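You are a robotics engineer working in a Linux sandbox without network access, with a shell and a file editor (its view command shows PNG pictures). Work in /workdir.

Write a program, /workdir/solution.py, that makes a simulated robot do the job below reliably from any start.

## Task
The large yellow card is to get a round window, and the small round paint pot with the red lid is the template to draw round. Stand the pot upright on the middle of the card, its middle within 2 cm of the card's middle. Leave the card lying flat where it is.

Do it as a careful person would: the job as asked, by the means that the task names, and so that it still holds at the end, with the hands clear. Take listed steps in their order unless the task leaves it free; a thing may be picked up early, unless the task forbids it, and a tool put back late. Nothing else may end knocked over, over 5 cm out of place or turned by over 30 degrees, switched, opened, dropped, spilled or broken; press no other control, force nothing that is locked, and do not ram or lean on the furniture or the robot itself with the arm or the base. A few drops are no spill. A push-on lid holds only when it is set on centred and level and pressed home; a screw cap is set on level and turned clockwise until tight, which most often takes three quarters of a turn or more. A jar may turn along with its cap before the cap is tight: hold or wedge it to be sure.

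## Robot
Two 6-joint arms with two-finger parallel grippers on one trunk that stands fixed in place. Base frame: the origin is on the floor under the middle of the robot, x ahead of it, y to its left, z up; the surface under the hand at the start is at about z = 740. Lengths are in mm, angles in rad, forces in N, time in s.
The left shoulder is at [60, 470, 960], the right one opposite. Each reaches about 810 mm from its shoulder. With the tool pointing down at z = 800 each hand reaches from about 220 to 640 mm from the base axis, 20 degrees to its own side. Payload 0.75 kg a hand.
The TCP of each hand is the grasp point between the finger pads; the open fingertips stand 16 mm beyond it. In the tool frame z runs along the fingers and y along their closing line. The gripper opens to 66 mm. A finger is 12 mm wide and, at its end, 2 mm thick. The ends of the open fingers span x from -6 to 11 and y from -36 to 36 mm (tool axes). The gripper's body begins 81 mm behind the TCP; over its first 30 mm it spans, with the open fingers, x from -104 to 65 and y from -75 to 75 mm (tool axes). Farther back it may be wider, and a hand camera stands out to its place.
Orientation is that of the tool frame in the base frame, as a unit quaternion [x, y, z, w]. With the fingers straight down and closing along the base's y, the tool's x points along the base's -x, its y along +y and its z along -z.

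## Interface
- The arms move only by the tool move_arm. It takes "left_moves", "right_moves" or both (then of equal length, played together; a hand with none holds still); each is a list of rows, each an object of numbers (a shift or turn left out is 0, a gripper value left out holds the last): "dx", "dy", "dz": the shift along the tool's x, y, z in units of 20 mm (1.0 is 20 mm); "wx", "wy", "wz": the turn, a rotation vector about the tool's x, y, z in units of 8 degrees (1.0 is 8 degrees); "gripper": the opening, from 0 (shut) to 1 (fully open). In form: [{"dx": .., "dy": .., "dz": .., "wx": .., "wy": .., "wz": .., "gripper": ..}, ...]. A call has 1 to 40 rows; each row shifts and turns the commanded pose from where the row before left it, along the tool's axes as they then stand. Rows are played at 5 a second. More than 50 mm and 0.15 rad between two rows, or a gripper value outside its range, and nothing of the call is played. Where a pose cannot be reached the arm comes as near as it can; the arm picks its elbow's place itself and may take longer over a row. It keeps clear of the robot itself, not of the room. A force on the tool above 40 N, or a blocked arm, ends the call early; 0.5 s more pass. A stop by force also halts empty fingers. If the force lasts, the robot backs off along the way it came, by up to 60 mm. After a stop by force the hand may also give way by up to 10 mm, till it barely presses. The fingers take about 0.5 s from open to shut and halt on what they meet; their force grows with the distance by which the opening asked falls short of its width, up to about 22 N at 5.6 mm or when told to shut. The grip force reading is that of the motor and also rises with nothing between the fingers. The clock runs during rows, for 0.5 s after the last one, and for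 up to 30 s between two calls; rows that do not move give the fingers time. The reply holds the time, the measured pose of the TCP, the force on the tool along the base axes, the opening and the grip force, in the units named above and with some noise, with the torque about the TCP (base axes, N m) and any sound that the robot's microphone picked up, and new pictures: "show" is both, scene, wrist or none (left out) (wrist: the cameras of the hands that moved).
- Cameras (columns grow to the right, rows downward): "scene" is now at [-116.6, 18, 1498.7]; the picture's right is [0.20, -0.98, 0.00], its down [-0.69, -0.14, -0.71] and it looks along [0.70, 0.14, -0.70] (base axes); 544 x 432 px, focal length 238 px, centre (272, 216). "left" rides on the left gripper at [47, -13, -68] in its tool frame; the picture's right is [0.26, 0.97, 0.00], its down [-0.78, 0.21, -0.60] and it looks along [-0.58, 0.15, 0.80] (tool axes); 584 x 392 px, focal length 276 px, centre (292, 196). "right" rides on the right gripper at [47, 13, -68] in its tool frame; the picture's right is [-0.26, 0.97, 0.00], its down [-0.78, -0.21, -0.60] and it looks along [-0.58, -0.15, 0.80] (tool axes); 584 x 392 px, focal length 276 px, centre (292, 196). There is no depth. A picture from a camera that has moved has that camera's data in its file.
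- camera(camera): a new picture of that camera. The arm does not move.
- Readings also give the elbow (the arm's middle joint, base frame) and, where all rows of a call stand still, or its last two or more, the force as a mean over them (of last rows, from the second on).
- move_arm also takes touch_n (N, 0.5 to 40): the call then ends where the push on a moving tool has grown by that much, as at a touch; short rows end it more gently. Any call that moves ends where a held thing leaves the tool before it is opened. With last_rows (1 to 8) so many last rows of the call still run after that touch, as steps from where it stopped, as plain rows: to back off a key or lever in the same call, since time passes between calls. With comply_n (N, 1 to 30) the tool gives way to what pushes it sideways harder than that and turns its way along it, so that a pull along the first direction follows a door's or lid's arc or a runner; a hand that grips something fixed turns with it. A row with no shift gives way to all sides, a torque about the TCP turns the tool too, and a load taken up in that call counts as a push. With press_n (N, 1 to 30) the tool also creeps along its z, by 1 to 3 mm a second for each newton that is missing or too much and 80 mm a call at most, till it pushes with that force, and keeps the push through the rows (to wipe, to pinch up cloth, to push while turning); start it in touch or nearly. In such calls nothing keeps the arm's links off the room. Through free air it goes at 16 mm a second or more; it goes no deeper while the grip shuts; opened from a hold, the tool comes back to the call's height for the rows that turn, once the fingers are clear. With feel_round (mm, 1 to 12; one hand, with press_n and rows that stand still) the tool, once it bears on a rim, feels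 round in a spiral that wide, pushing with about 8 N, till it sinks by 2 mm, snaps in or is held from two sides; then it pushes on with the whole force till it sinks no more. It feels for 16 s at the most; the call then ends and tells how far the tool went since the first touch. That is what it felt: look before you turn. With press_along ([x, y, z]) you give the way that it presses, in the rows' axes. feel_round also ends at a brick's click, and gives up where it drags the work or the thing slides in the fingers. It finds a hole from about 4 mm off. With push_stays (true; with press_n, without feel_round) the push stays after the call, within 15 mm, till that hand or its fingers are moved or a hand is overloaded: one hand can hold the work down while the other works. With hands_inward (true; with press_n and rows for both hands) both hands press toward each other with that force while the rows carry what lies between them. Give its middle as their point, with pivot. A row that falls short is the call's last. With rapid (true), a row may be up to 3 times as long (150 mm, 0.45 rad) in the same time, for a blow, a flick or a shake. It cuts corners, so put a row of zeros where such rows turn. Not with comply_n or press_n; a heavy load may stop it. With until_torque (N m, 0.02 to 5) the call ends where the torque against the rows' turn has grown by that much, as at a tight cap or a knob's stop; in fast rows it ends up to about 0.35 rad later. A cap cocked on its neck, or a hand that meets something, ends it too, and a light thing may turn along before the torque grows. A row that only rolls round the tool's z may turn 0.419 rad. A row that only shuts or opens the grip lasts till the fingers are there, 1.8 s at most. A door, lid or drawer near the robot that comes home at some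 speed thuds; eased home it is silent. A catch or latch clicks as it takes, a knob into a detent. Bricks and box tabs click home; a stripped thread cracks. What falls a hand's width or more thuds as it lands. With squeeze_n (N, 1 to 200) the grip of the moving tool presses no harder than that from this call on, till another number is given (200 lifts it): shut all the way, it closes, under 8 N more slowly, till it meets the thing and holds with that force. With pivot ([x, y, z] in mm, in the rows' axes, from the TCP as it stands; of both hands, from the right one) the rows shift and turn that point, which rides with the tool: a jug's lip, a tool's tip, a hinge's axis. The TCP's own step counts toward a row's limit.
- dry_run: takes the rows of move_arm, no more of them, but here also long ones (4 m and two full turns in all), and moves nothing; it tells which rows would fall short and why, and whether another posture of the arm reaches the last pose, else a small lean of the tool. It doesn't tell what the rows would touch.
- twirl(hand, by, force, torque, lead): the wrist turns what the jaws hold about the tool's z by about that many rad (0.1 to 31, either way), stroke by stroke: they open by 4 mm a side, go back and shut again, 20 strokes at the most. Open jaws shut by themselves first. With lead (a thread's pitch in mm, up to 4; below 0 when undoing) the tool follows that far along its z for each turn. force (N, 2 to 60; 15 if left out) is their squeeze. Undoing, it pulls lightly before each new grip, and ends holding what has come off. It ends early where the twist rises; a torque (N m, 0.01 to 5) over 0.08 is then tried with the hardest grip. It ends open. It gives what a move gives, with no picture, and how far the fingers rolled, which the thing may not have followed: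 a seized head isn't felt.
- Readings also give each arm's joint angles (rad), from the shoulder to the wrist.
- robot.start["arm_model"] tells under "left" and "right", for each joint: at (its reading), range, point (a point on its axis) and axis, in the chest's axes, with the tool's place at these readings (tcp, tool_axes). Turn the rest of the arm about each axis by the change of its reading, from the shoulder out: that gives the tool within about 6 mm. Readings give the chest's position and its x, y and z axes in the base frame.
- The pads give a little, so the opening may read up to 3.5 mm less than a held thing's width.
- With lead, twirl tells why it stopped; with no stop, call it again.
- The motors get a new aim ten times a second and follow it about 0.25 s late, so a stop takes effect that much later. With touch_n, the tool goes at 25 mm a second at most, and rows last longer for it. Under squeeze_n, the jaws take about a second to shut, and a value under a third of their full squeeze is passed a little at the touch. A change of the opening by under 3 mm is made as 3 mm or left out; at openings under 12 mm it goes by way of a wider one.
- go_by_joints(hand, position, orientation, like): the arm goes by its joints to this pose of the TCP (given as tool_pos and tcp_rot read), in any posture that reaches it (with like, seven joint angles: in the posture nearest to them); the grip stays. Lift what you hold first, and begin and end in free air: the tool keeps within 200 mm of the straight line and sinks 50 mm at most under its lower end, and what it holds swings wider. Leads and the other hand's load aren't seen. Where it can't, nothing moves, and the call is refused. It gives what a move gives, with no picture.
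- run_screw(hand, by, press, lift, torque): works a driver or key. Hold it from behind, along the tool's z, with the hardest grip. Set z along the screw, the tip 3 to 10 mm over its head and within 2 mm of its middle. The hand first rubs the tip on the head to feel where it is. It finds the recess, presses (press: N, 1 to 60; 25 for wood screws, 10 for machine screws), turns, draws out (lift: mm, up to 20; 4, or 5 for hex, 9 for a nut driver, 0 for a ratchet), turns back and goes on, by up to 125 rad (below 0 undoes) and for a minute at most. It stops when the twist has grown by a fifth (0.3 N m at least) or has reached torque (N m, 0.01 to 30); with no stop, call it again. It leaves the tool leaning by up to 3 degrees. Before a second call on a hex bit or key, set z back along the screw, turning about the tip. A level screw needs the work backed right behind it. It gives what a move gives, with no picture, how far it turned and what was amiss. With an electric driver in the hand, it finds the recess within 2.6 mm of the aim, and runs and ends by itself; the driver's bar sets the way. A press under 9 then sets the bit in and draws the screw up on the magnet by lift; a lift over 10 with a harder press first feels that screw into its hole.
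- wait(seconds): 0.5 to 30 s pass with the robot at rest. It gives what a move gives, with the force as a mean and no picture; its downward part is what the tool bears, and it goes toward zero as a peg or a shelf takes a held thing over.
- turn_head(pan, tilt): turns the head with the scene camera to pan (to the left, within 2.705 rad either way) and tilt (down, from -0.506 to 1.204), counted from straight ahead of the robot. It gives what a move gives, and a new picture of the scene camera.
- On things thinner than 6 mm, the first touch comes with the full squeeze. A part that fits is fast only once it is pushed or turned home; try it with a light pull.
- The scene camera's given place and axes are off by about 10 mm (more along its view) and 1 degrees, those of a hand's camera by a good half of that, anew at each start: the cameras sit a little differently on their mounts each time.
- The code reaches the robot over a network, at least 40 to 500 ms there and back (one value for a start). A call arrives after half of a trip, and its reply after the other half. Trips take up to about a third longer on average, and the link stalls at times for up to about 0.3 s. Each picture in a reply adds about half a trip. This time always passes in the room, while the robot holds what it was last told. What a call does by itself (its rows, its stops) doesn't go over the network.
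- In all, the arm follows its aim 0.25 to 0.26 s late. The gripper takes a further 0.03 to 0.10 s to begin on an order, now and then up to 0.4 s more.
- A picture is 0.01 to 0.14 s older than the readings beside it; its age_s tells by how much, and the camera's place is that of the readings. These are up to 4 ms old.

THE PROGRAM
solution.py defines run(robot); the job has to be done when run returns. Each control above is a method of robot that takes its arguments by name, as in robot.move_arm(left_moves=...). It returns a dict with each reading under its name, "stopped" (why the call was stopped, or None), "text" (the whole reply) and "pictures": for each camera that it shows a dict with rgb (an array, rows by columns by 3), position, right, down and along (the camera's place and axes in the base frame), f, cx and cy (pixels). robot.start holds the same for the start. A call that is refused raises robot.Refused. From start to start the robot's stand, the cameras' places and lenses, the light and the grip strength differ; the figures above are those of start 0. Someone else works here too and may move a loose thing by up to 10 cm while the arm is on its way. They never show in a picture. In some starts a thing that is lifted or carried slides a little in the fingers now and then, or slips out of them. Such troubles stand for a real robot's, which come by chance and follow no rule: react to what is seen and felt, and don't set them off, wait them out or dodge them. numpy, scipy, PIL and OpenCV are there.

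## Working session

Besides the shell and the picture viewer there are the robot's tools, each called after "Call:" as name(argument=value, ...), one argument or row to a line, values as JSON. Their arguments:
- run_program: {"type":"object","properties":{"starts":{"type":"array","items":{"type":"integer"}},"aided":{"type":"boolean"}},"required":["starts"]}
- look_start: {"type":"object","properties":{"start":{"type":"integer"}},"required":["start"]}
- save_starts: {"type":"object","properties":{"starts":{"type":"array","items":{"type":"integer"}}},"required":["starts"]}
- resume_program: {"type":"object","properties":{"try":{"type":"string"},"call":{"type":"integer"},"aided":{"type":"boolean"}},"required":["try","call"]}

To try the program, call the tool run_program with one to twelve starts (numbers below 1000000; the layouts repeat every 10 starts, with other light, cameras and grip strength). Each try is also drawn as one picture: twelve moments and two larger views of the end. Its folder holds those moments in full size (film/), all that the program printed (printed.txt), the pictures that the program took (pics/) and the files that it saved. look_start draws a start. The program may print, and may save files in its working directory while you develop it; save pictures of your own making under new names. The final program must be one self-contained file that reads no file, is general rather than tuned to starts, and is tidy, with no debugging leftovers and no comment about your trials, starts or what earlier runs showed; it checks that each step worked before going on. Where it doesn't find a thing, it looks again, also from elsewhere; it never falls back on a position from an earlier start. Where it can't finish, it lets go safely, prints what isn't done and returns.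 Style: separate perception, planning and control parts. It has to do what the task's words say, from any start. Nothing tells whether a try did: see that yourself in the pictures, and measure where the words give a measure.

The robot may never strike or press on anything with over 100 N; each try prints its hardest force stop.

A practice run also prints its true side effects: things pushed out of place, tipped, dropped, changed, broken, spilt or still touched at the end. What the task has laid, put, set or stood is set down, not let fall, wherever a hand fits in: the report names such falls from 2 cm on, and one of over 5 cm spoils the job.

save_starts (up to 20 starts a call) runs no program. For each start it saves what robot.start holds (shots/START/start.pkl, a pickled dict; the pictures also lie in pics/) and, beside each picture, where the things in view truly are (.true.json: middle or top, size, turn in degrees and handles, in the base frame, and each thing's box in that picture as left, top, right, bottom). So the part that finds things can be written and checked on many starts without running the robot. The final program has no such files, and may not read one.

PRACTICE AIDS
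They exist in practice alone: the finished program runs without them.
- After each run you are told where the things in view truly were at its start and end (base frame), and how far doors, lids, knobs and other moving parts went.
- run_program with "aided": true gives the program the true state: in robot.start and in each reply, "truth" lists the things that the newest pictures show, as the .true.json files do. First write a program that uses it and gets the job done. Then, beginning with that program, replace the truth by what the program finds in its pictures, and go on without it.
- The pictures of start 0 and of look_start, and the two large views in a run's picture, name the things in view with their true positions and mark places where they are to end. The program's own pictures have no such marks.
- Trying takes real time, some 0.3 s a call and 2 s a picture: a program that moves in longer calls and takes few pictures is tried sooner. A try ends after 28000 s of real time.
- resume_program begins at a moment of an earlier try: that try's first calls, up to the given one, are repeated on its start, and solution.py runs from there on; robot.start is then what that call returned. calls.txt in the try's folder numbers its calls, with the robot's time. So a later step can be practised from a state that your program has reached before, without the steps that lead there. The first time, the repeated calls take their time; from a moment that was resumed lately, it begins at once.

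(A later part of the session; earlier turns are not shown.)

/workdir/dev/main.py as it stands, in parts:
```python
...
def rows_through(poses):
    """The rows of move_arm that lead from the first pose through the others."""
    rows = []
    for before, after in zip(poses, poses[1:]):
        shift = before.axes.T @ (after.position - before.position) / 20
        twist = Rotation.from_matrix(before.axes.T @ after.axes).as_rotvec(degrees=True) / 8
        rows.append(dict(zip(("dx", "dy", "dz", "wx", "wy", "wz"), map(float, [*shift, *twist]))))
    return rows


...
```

Call:
run_program(
  starts=[0,4,5,6,10],
  aided=true,
)

```text
start 0: the program ran to its end; ended at 126 s after 91 calls; force stops 0; side effects: none; picture: runs/011_start0/film.png
truly, at the start (base frame, mm): paint pot middle [430.0, 10.0, 760.0], turned -90.0 degrees; perforated card middle [643.0, 146.0, 744.0], its own corners [[572.0, 249.0, 742.0], [564.0, 50.0, 742.0], [714.0, 44.0, 742.0], [722.0, 243.0, 742.0]], 100% lying open; paint pot lid middle [430.0, 10.0, 776.0], turned -90.0 degrees; paper strip middle [550.0, -114.0, 740.0], its own corners [[452.0, -78.0, 740.0], [645.0, -160.0, 740.0], [649.0, -151.0, 740.0], [456.0, -69.0, 740.0]], 100% lying open; paper folding stick middle [535.0, -225.0, 743.0], turned -4.0 degrees; steel ruler middle [651.0, 321.0, 742.0], turned 179.0 degrees; cutting mat middle [650.0, 150.0, 741.0], turned -90.0 degrees; glue stick cap middle [655.0, -215.0, 816.0], turned -90.0 degrees; wooden gift tag middle [515.0, -350.0, 741.0], turned -96.0 degrees; glue stick middle [655.0, -215.0, 778.0], turned -90.0 degrees; eraser middle [650.0, -290.0, 745.0], turned -22.0 degrees; perforated card middle [545.0, 585.0, 742.0], its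 own corners [[467.0, 682.0, 740.0], [474.0, 483.0, 740.0], [623.0, 488.0, 740.0], [616.0, 687.0, 740.0]], 100% lying open; wooden gift tag middle [510.0, -445.0, 741.0], turned -85.0 degrees
truly, at the end (base frame, mm): paint pot middle [653.0, 146.0, 762.0], turned -94.0 degrees; perforated card middle [647.0, 150.0, 743.0], its own corners [[574.0, 251.0, 742.0], [571.0, 51.0, 742.0], [721.0, 49.0, 742.0], [724.0, 249.0, 742.0]], 100% lying open; wooden gift tag middle [515.0, -350.0, 741.0], turned -96.0 degrees; wooden gift tag middle [510.0, -445.0, 741.0], turned -85.0 degrees; paper folding stick middle [535.0, -225.0, 743.0], turned -4.0 degrees; perforated card middle [545.0, 585.0, 742.0], its own corners [[467.0, 682.0, 740.0], [474.0, 483.0, 740.0], [623.0, 488.0, 740.0], [616.0, 687.0, 740.0]], 100% lying open; glue stick cap middle [655.0, -215.0, 816.0], turned -90.0 degrees; wooden plaque middle [640.0, -415.0, 743.0], turned -86.0 degrees
truly, parts that move: corner rounder button slides from 0 (shut) to 8 (open) mm: -0 at the start, -0 to -0 on the way, -0 at the end; punch drawer slides from 0 (shut) to 92 (open) mm: 0 at the start, 0 to 0 on the way, 0 at the end; circle punch ram slides from 0 (shut) to 4 (open) mm: -0 at the start, -0 to -0 on the way, -0 at the end; embosser lever turns from 0 (shut) to 28 (open) degrees: -0 at the start, -0 to -0 on the way, -0 at the end; embosser upper die slides from 0 (shut) to 4 (open) mm: -0 at the start, -0 to -0 on the way, -0 at the end; stapler arm turns from 0 (shut) to 10 (open) degrees: -0 at the start, -0 to -0 on the way, -0 at the end; circle punch lever turns from 0 (shut) to 24 (open) degrees: -0 at the start, -0 to -0 on the way, -0 at the end
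Setback: the hand's camera doesn't see the pot standing where it was.
Done: the pot stands upright on the card, 6 mm from its middle.

start 4: the program ran to its end; ended at 137 s after 108 calls; force stops 0; side effects: none; picture: runs/011_start4/film.png
truly, at the start (base frame, mm): paint pot middle [380.0, 10.0, 760.0], turned -90.0 degrees; perforated card middle [593.0, 146.0, 744.0], its own corners [[522.0, 249.0, 742.0], [514.0, 49.0, 742.0], [664.0, 43.0, 742.0], [672.0, 243.0, 742.0]], 100% lying open; paint pot lid middle [380.0, 10.0, 776.0], turned -90.0 degrees; paper strip middle [500.0, -114.0, 740.0], its own corners [[402.0, -78.0, 740.0], [595.0, -160.0, 740.0], [599.0, -151.0, 740.0], [406.0, -69.0, 740.0]], 100% lying open; paper folding stick middle [485.0, -225.0, 743.0], turned -4.0 degrees; glue stick cap middle [605.0, -215.0, 816.0], turned -90.0 degrees; cutting mat middle [600.0, 150.0, 741.0], turned -90.0 degrees; steel ruler middle [601.0, 321.0, 742.0], turned 179.0 degrees; glue stick middle [605.0, -215.0, 778.0], turned -90.0 degrees; wooden gift tag middle [465.0, -350.0, 741.0], turned -96.0 degrees; eraser middle [600.0, -290.0, 745.0], turned -22.0 degrees
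truly, at the end (base frame, mm): paint pot middle [605.0, 146.0, 762.0], turned -69.0 degrees; perforated card middle [599.0, 146.0, 743.0], its own corners [[528.0, 249.0, 742.0], [520.0, 49.0, 742.0], [670.0, 43.0, 742.0], [678.0, 243.0, 742.0]], 100% lying open; wooden gift tag middle [465.0, -350.0, 741.0], turned -96.0 degrees; wooden gift tag middle [460.0, -445.0, 741.0], turned -85.0 degrees; paper folding stick middle [485.0, -225.0, 743.0], turned -4.0 degrees; glue stick cap middle [605.0, -215.0, 816.0], turned -90.0 degrees; perforated card middle [495.0, 585.0, 742.0], its own corners [[417.0, 682.0, 740.0], [424.0, 482.0, 740.0], [574.0, 488.0, 740.0], [567.0, 687.0, 740.0]], 100% lying open; wooden plaque middle [590.0, -415.0, 743.0], turned -86.0 degrees; steel ruler middle [601.0, 321.0, 742.0], turned 179.0 degrees; eraser middle [600.0, -290.0, 745.0], turned -22.0 degrees; glue stick middle [605.0, -215.0, 778.0], turned -90.0 degrees; paper strip middle [500.0, -114.0, 740.0], its own corners [[402.0, -78.0, 740.0], [595.0, -160.0, 740.0], [599.0, -151.0, 740.0], [406.0, -69.0, 740.0]], 100% lying open; green-backed scouring sponge middle [580.0, -575.0, 756.0]; paint pot lid middle [605.0, 146.0, 779.0], turned -69.0 degrees
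truly, parts that move: corner rounder button slides from 0 (shut) to 8 (open) mm: -0 at the start, -0 to -0 on the way, -0 at the end; embosser upper die slides from 0 (shut) to 4 (open) mm: -0 at the start, -0 to -0 on the way, -0 at the end; punch drawer slides from 0 (shut) to 92 (open) mm: 0 at the start, 0 to 0 on the way, 0 at the end; embosser lever turns from 0 (shut) to 28 (open) degrees: -0 at the start, -0 to -0 on the way, -0 at the end; circle punch ram slides from 0 (shut) to 4 (open) mm: -0 at the start, -0 to -0 on the way, -0 at the end; stapler arm turns from 0 (shut) to 10 (open) degrees: -0 at the start, -0 to -0 on the way, -0 at the end; circle punch lever turns from 0 (shut) to 24 (open) degrees: -0 at the start, -0 to -0 on the way, -0 at the end
Setback: the left arm's move was cut short (stopped in row 4 (left hand): the force on the tool changed by as much as was asked; the commanded pose now lies on the row's line, as far along as the tool got).
Setback: the hand's camera doesn't see the pot standing where it was.
Done: the pot stands upright on the card, 6 mm from its middle.

start 5: the program ran to its end; ended at 135 s after 91 calls; force stops 0; side effects: none; picture: runs/011_start5/film.png
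truly, at the start (base frame, mm): paint pot middle [380.0, -40.0, 760.0], turned -90.0 degrees; perforated card middle [593.0, 96.0, 744.0], its own corners [[522.0, 199.0, 742.0], [514.0, 0.0, 742.0], [664.0, -6.0, 742.0], [672.0, 193.0, 742.0]], 100% lying open; paint pot lid middle [380.0, -40.0, 776.0], turned -90.0 degrees; paper strip middle [500.0, -164.0, 740.0], its own corners [[402.0, -128.0, 740.0], [595.0, -210.0, 740.0], [599.0, -201.0, 740.0], [406.0, -119.0, 740.0]], 100% lying open; paper folding stick middle [485.0, -275.0, 743.0], turned -4.0 degrees; glue stick cap middle [605.0, -265.0, 816.0], turned -90.0 degrees; glue stick middle [605.0, -265.0, 778.0], turned -90.0 degrees; wooden gift tag middle [465.0, -400.0, 741.0], turned -96.0 degrees; eraser middle [600.0, -340.0, 745.0], turned -22.0 degrees; cutting mat middle [600.0, 100.0, 741.0], turned -90.0 degrees; thanks stamp middle [705.0, -278.0, 768.0], turned -71.0 degrees; wooden gift tag middle [460.0, -495.0, 741.0], turned -85.0 degrees; wooden plaque middle [590.0, -465.0, 743.0], turned -86.0 degrees; steel ruler middle [601.0, 271.0, 742.0], turned 179.0 degrees; for you stamp middle [728.0, -347.0, 768.0], turned -114.0 degrees
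truly, at the end (base frame, mm): paint pot middle [602.0, 94.0, 762.0], turned -66.0 degrees; perforated card middle [595.0, 95.0, 743.0], its own corners [[523.0, 197.0, 742.0], [516.0, -2.0, 742.0], [666.0, -8.0, 742.0], [673.0, 192.0, 742.0]], 100% lying open; wooden gift tag middle [465.0, -400.0, 741.0], turned -96.0 degrees; paper folding stick middle [485.0, -275.0, 743.0], turned -4.0 degrees; wooden gift tag middle [460.0, -495.0, 741.0], turned -85.0 degrees; perforated card middle [495.0, 535.0, 742.0], its own corners [[417.0, 632.0, 740.0], [424.0, 433.0, 740.0], [573.0, 438.0, 740.0], [566.0, 637.0, 740.0]], 100% lying open; glue stick cap middle [605.0, -265.0, 816.0], turned -90.0 degrees; paper strip middle [500.0, -164.0, 740.0], its own corners [[402.0, -128.0, 740.0], [595.0, -210.0, 740.0], [599.0, -201.0, 740.0], [406.0, -119.0, 740.0]], 100% lying open; glue stick middle [605.0, -265.0, 778.0], turned -90.0 degrees; eraser middle [600.0, -340.0, 745.0], turned -22.0 degrees; wooden plaque middle [590.0, -465.0, 743.0], turned -86.0 degrees; steel ruler middle [601.0, 271.0, 742.0], turned 179.0 degrees
truly, parts that move: corner rounder button slides from 0 (shut) to 8 (open) mm: -0 at the start, -0 to -0 on the way, -0 at the end; embosser upper die slides from 0 (shut) to 4 (open) mm: -0 at the start, -0 to -0 on the way, -0 at the end; punch drawer slides from 0 (shut) to 92 (open) mm: 0 at the start, 0 to 0 on the way, 0 at the end; embosser lever turns from 0 (shut) to 28 (open) degrees: -0 at the start, -0 to -0 on the way, -0 at the end; circle punch ram slides from 0 (shut) to 4 (open) mm: -0 at the start, -0 to -0 on the way, -0 at the end; circle punch lever turns from 0 (shut) to 24 (open) degrees: -0 at the start, -0 to -0 on the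 way, -0 at the end
Setback: the hand's camera doesn't see the pot standing where it was.
Done: the pot stands upright on the card, 7 mm from its middle.

start 6: the program ran to its end; ended at 228 s after 181 calls; force stops 3, the hardest at 40 N; side effects: none; picture: runs/011_start6/film.png
truly, at the start (base frame, mm): paint pot middle [430.0, 10.0, 760.0], turned -90.0 degrees; perforated card middle [643.0, 146.0, 744.0], its own corners [[572.0, 249.0, 742.0], [564.0, 50.0, 742.0], [714.0, 44.0, 742.0], [722.0, 243.0, 742.0]], 100% lying open; paint pot lid middle [430.0, 10.0, 776.0], turned -90.0 degrees; paper strip middle [550.0, -114.0, 740.0], its own corners [[452.0, -78.0, 740.0], [645.0, -160.0, 740.0], [649.0, -151.0, 740.0], [456.0, -69.0, 740.0]], 100% lying open; paper folding stick middle [535.0, -225.0, 743.0], turned -4.0 degrees; glue stick cap middle [655.0, -215.0, 816.0], turned -90.0 degrees; glue stick middle [655.0, -215.0, 778.0], turned -90.0 degrees; wooden gift tag middle [515.0, -350.0, 741.0], turned -96.0 degrees; eraser middle [650.0, -290.0, 745.0], turned -22.0 degrees; wooden gift tag middle [510.0, -445.0, 741.0], turned -85.0 degrees; cutting mat middle [650.0, 150.0, 741.0], turned -90.0 degrees; steel ruler middle [651.0, 321.0, 742.0], turned 179.0 degrees; thanks stamp middle [755.0, -228.0, 768.0], turned -71.0 degrees; wooden plaque middle [640.0, -415.0, 743.0], turned -86.0 degrees
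truly, at the end (base frame, mm): paint pot middle [704.0, 129.0, 762.0], turned -105.0 degrees; perforated card middle [641.0, 147.0, 743.0], its own corners [[570.0, 249.0, 742.0], [563.0, 50.0, 742.0], [713.0, 44.0, 742.0], [720.0, 244.0, 742.0]], 100% lying open; paint pot lid middle [704.0, 129.0, 779.0], turned -105.0 degrees; cutting mat middle [650.0, 150.0, 741.0], turned -90.0 degrees; steel ruler middle [651.0, 321.0, 742.0], turned 179.0 degrees; corner rounder button middle [908.0, 40.0, 779.0], slid to -0.0 (shut 0.0, open 8.0); corner rounder middle [888.0, 40.0, 755.0], turned -90.0 degrees; embosser upper die middle [935.0, 170.0, 767.0], slid to -0.0 (shut 0.0, open 4.0); embosser lever middle [979.0, 170.0, 835.0], turned to -0.0 degrees (shut 0.0, open 28.0); seal embosser middle [976.0, 170.0, 774.0], turned -90.0 degrees; paper strip middle [550.0, -114.0, 740.0], its own corners [[452.0, -78.0, 740.0], [645.0, -160.0, 740.0], [649.0, -151.0, 740.0], [456.0, -69.0, 740.0]], 100% lying open; circle punch lever middle [971.0, 320.0, 850.0], turned to -0.0 degrees (shut 0.0, open 24.0); stapler arm middle [938.0, -85.0, 771.0], turned to -0.0 degrees (shut 0.0, open 10.0); circle punch middle [947.0, 320.0, 781.0], turned -90.0 degrees; stapler middle [937.0, -85.0, 754.0], turned -90.0 degrees; paper scrap middle [1025.0, 90.0, 741.0], its own corners [[1025.0, 117.0, 740.0], [1005.0, 72.0, 742.0], [1025.0, 63.0, 742.0], [1045.0, 108.0, 740.0]], 100% lying open
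truly, parts that move: corner rounder button slides from 0 (shut) to 8 (open) mm: -0 at the start, -0 to -0 on the way, -0 at the end; stapler arm turns from 0 (shut) to 10 (open) degrees: -0 at the start, -0 to -0 on the way, -0 at the end; punch drawer slides from 0 (shut) to 92 (open) mm: 0 at the start, 0 to 0 on the way, 0 at the end; embosser lever turns from 0 (shut) to 28 (open) degrees: -0 at the start, -0 to -0 on the way, -0 at the end; circle punch ram slides from 0 (shut) to 4 (open) mm: -0 at the start, -0 to -0 on the way, -0 at the end; circle punch lever turns from 0 (shut) to 24 (open) degrees: -0 at the start, -0 to -0 on the way, -0 at the end; embosser upper die slides from 0 (shut) to 4 (open) mm: -0 at the start, -0 to -0 on the way, -0 at the end
Setback: the left arm's move was cut short (out of reach).
Setback: the left arm's move was cut short (stopped in row 3 (left hand): the force on the tool passed its limit at 40 N (the readings are from after the stop); the commanded pose is now the measured one).
Setback: the left arm's move was cut short (out of reach).
Setback: the left arm's move was cut short (stopped in row 3 (left hand): the force on the tool passed its limit at 40 N (the readings are from after the stop); the commanded pose is now the measured one).
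Setback: the left arm's move was cut short (out of reach).
Setback: the left arm's move was cut short (out of reach).
Setback: the left arm's move was cut short (stopped in row 4 (left hand): the force on the tool passed its limit at 40 N (the readings are from after the stop); the commanded pose is now the measured one).
Not done: the pot isn't seen standing on the middle of the card; the left arm's move was cut short (stopped in row 4 (left hand): the force on the tool passed its limit at 40 N (the readings are from after the stop); the commanded pose is now the measured one).

start 10: the program crashed; ended at 32 s after 18 calls; force stops 0; side effects: none; picture: runs/011_start10/film.png
truly, at the start (base frame, mm): paint pot middle [430.0, 10.0, 760.0], turned -90.0 degrees; perforated card middle [643.0, 146.0, 744.0], its own corners [[572.0, 249.0, 742.0], [564.0, 50.0, 742.0], [714.0, 44.0, 742.0], [722.0, 243.0, 742.0]], 100% lying open; paint pot lid middle [430.0, 10.0, 776.0], turned -90.0 degrees; cutting mat middle [650.0, 150.0, 741.0], turned -90.0 degrees; steel ruler middle [651.0, 321.0, 742.0], turned 179.0 degrees; paper strip middle [550.0, -114.0, 740.0], its own corners [[452.0, -78.0, 740.0], [645.0, -160.0, 740.0], [649.0, -151.0, 740.0], [456.0, -69.0, 740.0]], 100% lying open; paper folding stick middle [535.0, -225.0, 743.0], turned -4.0 degrees
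truly, at the end (base frame, mm): paint pot middle [430.0, 10.0, 760.0], turned -90.0 degrees; perforated card middle [643.0, 146.0, 744.0], its own corners [[572.0, 249.0, 742.0], [564.0, 50.0, 742.0], [714.0, 44.0, 742.0], [722.0, 243.0, 742.0]], 100% lying open; paint pot lid middle [430.0, 10.0, 776.0], turned -90.0 degrees; paper strip middle [550.0, -114.0, 740.0], its own corners [[452.0, -78.0, 740.0], [645.0, -160.0, 740.0], [649.0, -151.0, 740.0], [456.0, -69.0, 740.0]], 100% lying open; paper folding stick middle [535.0, -225.0, 743.0], turned -4.0 degrees; cutting mat middle [650.0, 150.0, 741.0], turned -90.0 degrees; glue stick middle [655.0, -215.0, 778.0], turned -90.0 degrees; glue stick cap middle [655.0, -215.0, 816.0], turned -90.0 degrees; wooden gift tag middle [515.0, -350.0, 741.0], turned -96.0 degrees; wooden gift tag middle [510.0, -445.0, 741.0], turned -85.0 degrees; eraser middle [650.0, -290.0, 745.0], turned -22.0 degrees; steel ruler middle [651.0, 321.0, 742.0], turned 179.0 degrees; thanks stamp middle [755.0, -228.0, 768.0], turned -71.0 degrees; wooden plaque middle [640.0, -415.0, 743.0], turned -86.0 degrees
Traceback (most recent call last):
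  File "solution.py", line 939, in run
    {'pot': _shift_pot, 'card': _wrong_card, 'far': _far_card, 'drop': lambda j, a: _drop(j, spy, a)}[kind](job, arg)
    ~~~~~~~~~~~~~~~~~~~~~~~~~~~~~~~~~~~~~~~~~~~~~~~~~~~~~~~~~~~~~~~~~~~~~~~~~~~~~~~~~~~~~~~~~~~~~~~~~~~~~~~^^^^^^^^^^
  File "solution.py", line 896, in _shift_pot
    job.transfer(s, Card(s.centre + [d[0], d[1], -36], 0, card.size))
    ~~~~~~~~~~~~^^^^^^^^^^^^^^^^^^^^^^^^^^^^^^^^^^^^^^^^^^^^^^^^^^^^^
  File "solution.py", line 727, in transfer
    self.pick_up(sighting)
    ~~~~~~~~~~~~^^^^^^^^^^
  File "solution.py", line 757, in pick_up
    sighting = self.close_in(sighting)
  File "solution.py", line 749, in close_in
    raise Setback("the pot isn't before the fingers any more")
<run_path>.Setback: the pot isn't before the fingers any more
```

```bash
cd /workdir; sed 's/move_arm //' runs/011_start10/trace.txt | cut -c1-130 | tail -17; echo; sed -n '/=== drop$/,/Setback/p' runs/011_start0/trace.txt | sed 's/move_arm //; s/skew.*truth/truth/' | cut -c1-140 | head -30; python3 dev/t7.py 011_start10:15 011_start10:18 011_start0:25
```

```text
   #7 t=17.5 l [397.6, 19.4, 826.2] F [-6.5, 16.1, 3.4] w 66.1 
   #8 t=18.5 l [397.7, 19.1, 826.3] F [-5.8, 14.1, 3.7] w 66.1 
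sight_pot [11.3 13.8 63.5] base [436.6  21.1 773.1] skew [-2.3 -2.5  2.2] truth ([430.0, 10.0, 776.0], 0)
   #9 t=19.9 l [400.3, 30.0, 817.8] F [5.7, -11.4, -2.8] w 66.1 
   #10 t=20.9 l [401.4, 33.2, 815.4] F [5.9, -13.8, -3.5] w 66.1 
   #11 t=22.0 l [401.5, 33.5, 815.3] F [5.4, -11.7, -3.5] w 66.1 
sight_pot [ 1.4 -1.5 56.5] base [437.5  21.  773.5] skew [-2.3 -2.2  2.2] truth ([430.0, 10.0, 776.0], 0)
   #12 t=23.7 l [412.2, 30.5, 805.1] F [-8.4, 13.7, 5.8] w 66.1 
   #13 t=24.7 l [412.6, 30.1, 805.0] F [-9.0, 12.5, 5.8] w 66.1 
sight_pot [ 2.9 -1.9 40.7] base [437.   20.5 773.7] skew [-2.4 -2.1  2.3] truth ([430.0, 10.0, 776.0], 0)
   #14 t=26.5 l [425.3, 25.1, 789.8] F [-9.1, 13.5, 6.8] w 66.1 
   #15 t=27.6 l [425.6, 24.8, 789.7] F [-8.5, 12.5, 7.1] w 66.1 
sight_pot [ 2.  -1.2 18.5] base [436.1  20.4 775. ] skew [-2.4 -2.   2.3] truth ([430.0, 10.0, 776.0], 0)
   #16 t=29.3 l [439.4, 20.3, 776.0] F [-9.9, 13.1, 7.7] w 66.1 
   #17 t=30.3 l [441.4, 18.8, 774.4] F [-10.1, 13.2, 6.9] w 66.1 
   #18 t=31.3 l [441.6, 18.6, 774.4] F [-8.8, 11.5, 8.1] w 66.1 
sight_pot NONE truth ([430.0, 10.0, 776.0], 0)

=== drop
   #28 t=40.6 l [556.2, 86.6, 804.5] F [-11.9, 8.6, 4.7] w 55.2 
   #29 t=41.5 l [556.5, 86.6, 804.6] F [-7.7, 6.9, 4.5] w 55.2 
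sight_held_lid NONE truth ([459.0, 37.0, 776.0], 0)
   #30 t=44.4 l [651.8, 148.5, 804.0] F [-25.3, 12.9, 3.6] w 55.2 
   #31 t=45.3 l [652.0, 148.4, 804.2] F [-24.6, 11.8, 4.2] w 55.2 
sight_held_lid NONE truth ([459.0, 37.0, 776.0], 0)
measure_card [647.9 152.7 745.1] [201.8 154. ] moved [-3.8  5.9  2.3] card-lid [  0.8   1.9 -64.2] truth ([459.0, 37.0, 776.0], 0)
   #32 t=46.5 l [652.8, 147.7, 795.0] F [1.6, -1.1, 4.8] w 55.2 
   #33 t=47.4 l [652.8, 147.8, 794.5] F [0.0, -1.1, 5.0] w 55.2 
sight_held_lid NONE truth ([459.0, 37.0, 776.0], 0)
   #34 t=48.4 l [651.3, 148.7, 787.5] F [-16.8, 9.0, 5.0] w 55.2 
   #35 t=49.3 l [651.1, 149.0, 782.9] F [-19.8, 9.4, 6.4] w 55.2 
   #36 t=50.2 l [651.2, 149.2, 779.5] F [-19.8, 10.6, 6.6] w 55.2 
   #37 t=51.1 l [652.6, 148.1, 780.3] F [-3.3, 1.3, 4.5] w 55.2 
   #38 t=52.0 l [652.1, 148.6, 775.7] F [-4.6, 2.8, 5.7] w 55.2 
   #39 t=52.9 l [651.2, 148.9, 770.2] F [-17.2, 8.2, 5.6] w 55.2 
   #40 t=53.7 l [650.9, 149.0, 766.1] F [-17.4, 9.7, 6.3] w 55.2 
   #41 t=54.6 l [651.8, 148.9, 764.7] F [-16.5, 7.8, 7.0] w 55.2 
   #42 t=55.6 l [653.8, 147.9, 764.7] F [-19.4, 9.7, 8.7] w 55.2 
   #43 t=56.5 l [654.0, 148.0, 764.6] F [2.9, -1.8, 1.5] w 55.2 
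   #44 t=57.6 l [652.8, 148.8, 764.4] F [-10.1, 5.6, 3.0] w 65.5 
   #45 t=59.9 l [652.9, 150.0, 818.7] F [17.8, -9.4, -8.3] w 66.0 
   #46 t=61.8 l [581.5, 187.3, 904.1] F [22.5, -10.5, -1.5] w 66.0 
   #47 t=62.6 l [580.8, 187.6, 904.1] F [22.6, -10.9, -3.3] w 66.0 
sight_pot NONE truth ([459.0, 37.0, 776.0], 0)
Setback: the hand's camera doesn't see the pot standing where it was.
011_start10:15 66.1 [(array([ 2. , -1.2, 18.5]), array([ 2.9,  2.6, 57.2]))]
011_start10:18 66.1 []Traceback (most recent call last):
  File "/workdir/dev/t7.py", line 12, in <module>
    r=log[i][2];L._read(r);rgb=r['pictures']['left']['rgb'];col=Colours(rgb);v=HandView(col,L.pose);lids=list(measure_lids(L.mount,v))
                               ~~~~~~~~~~~~~^^^^^^^^
KeyError: 'left'
```

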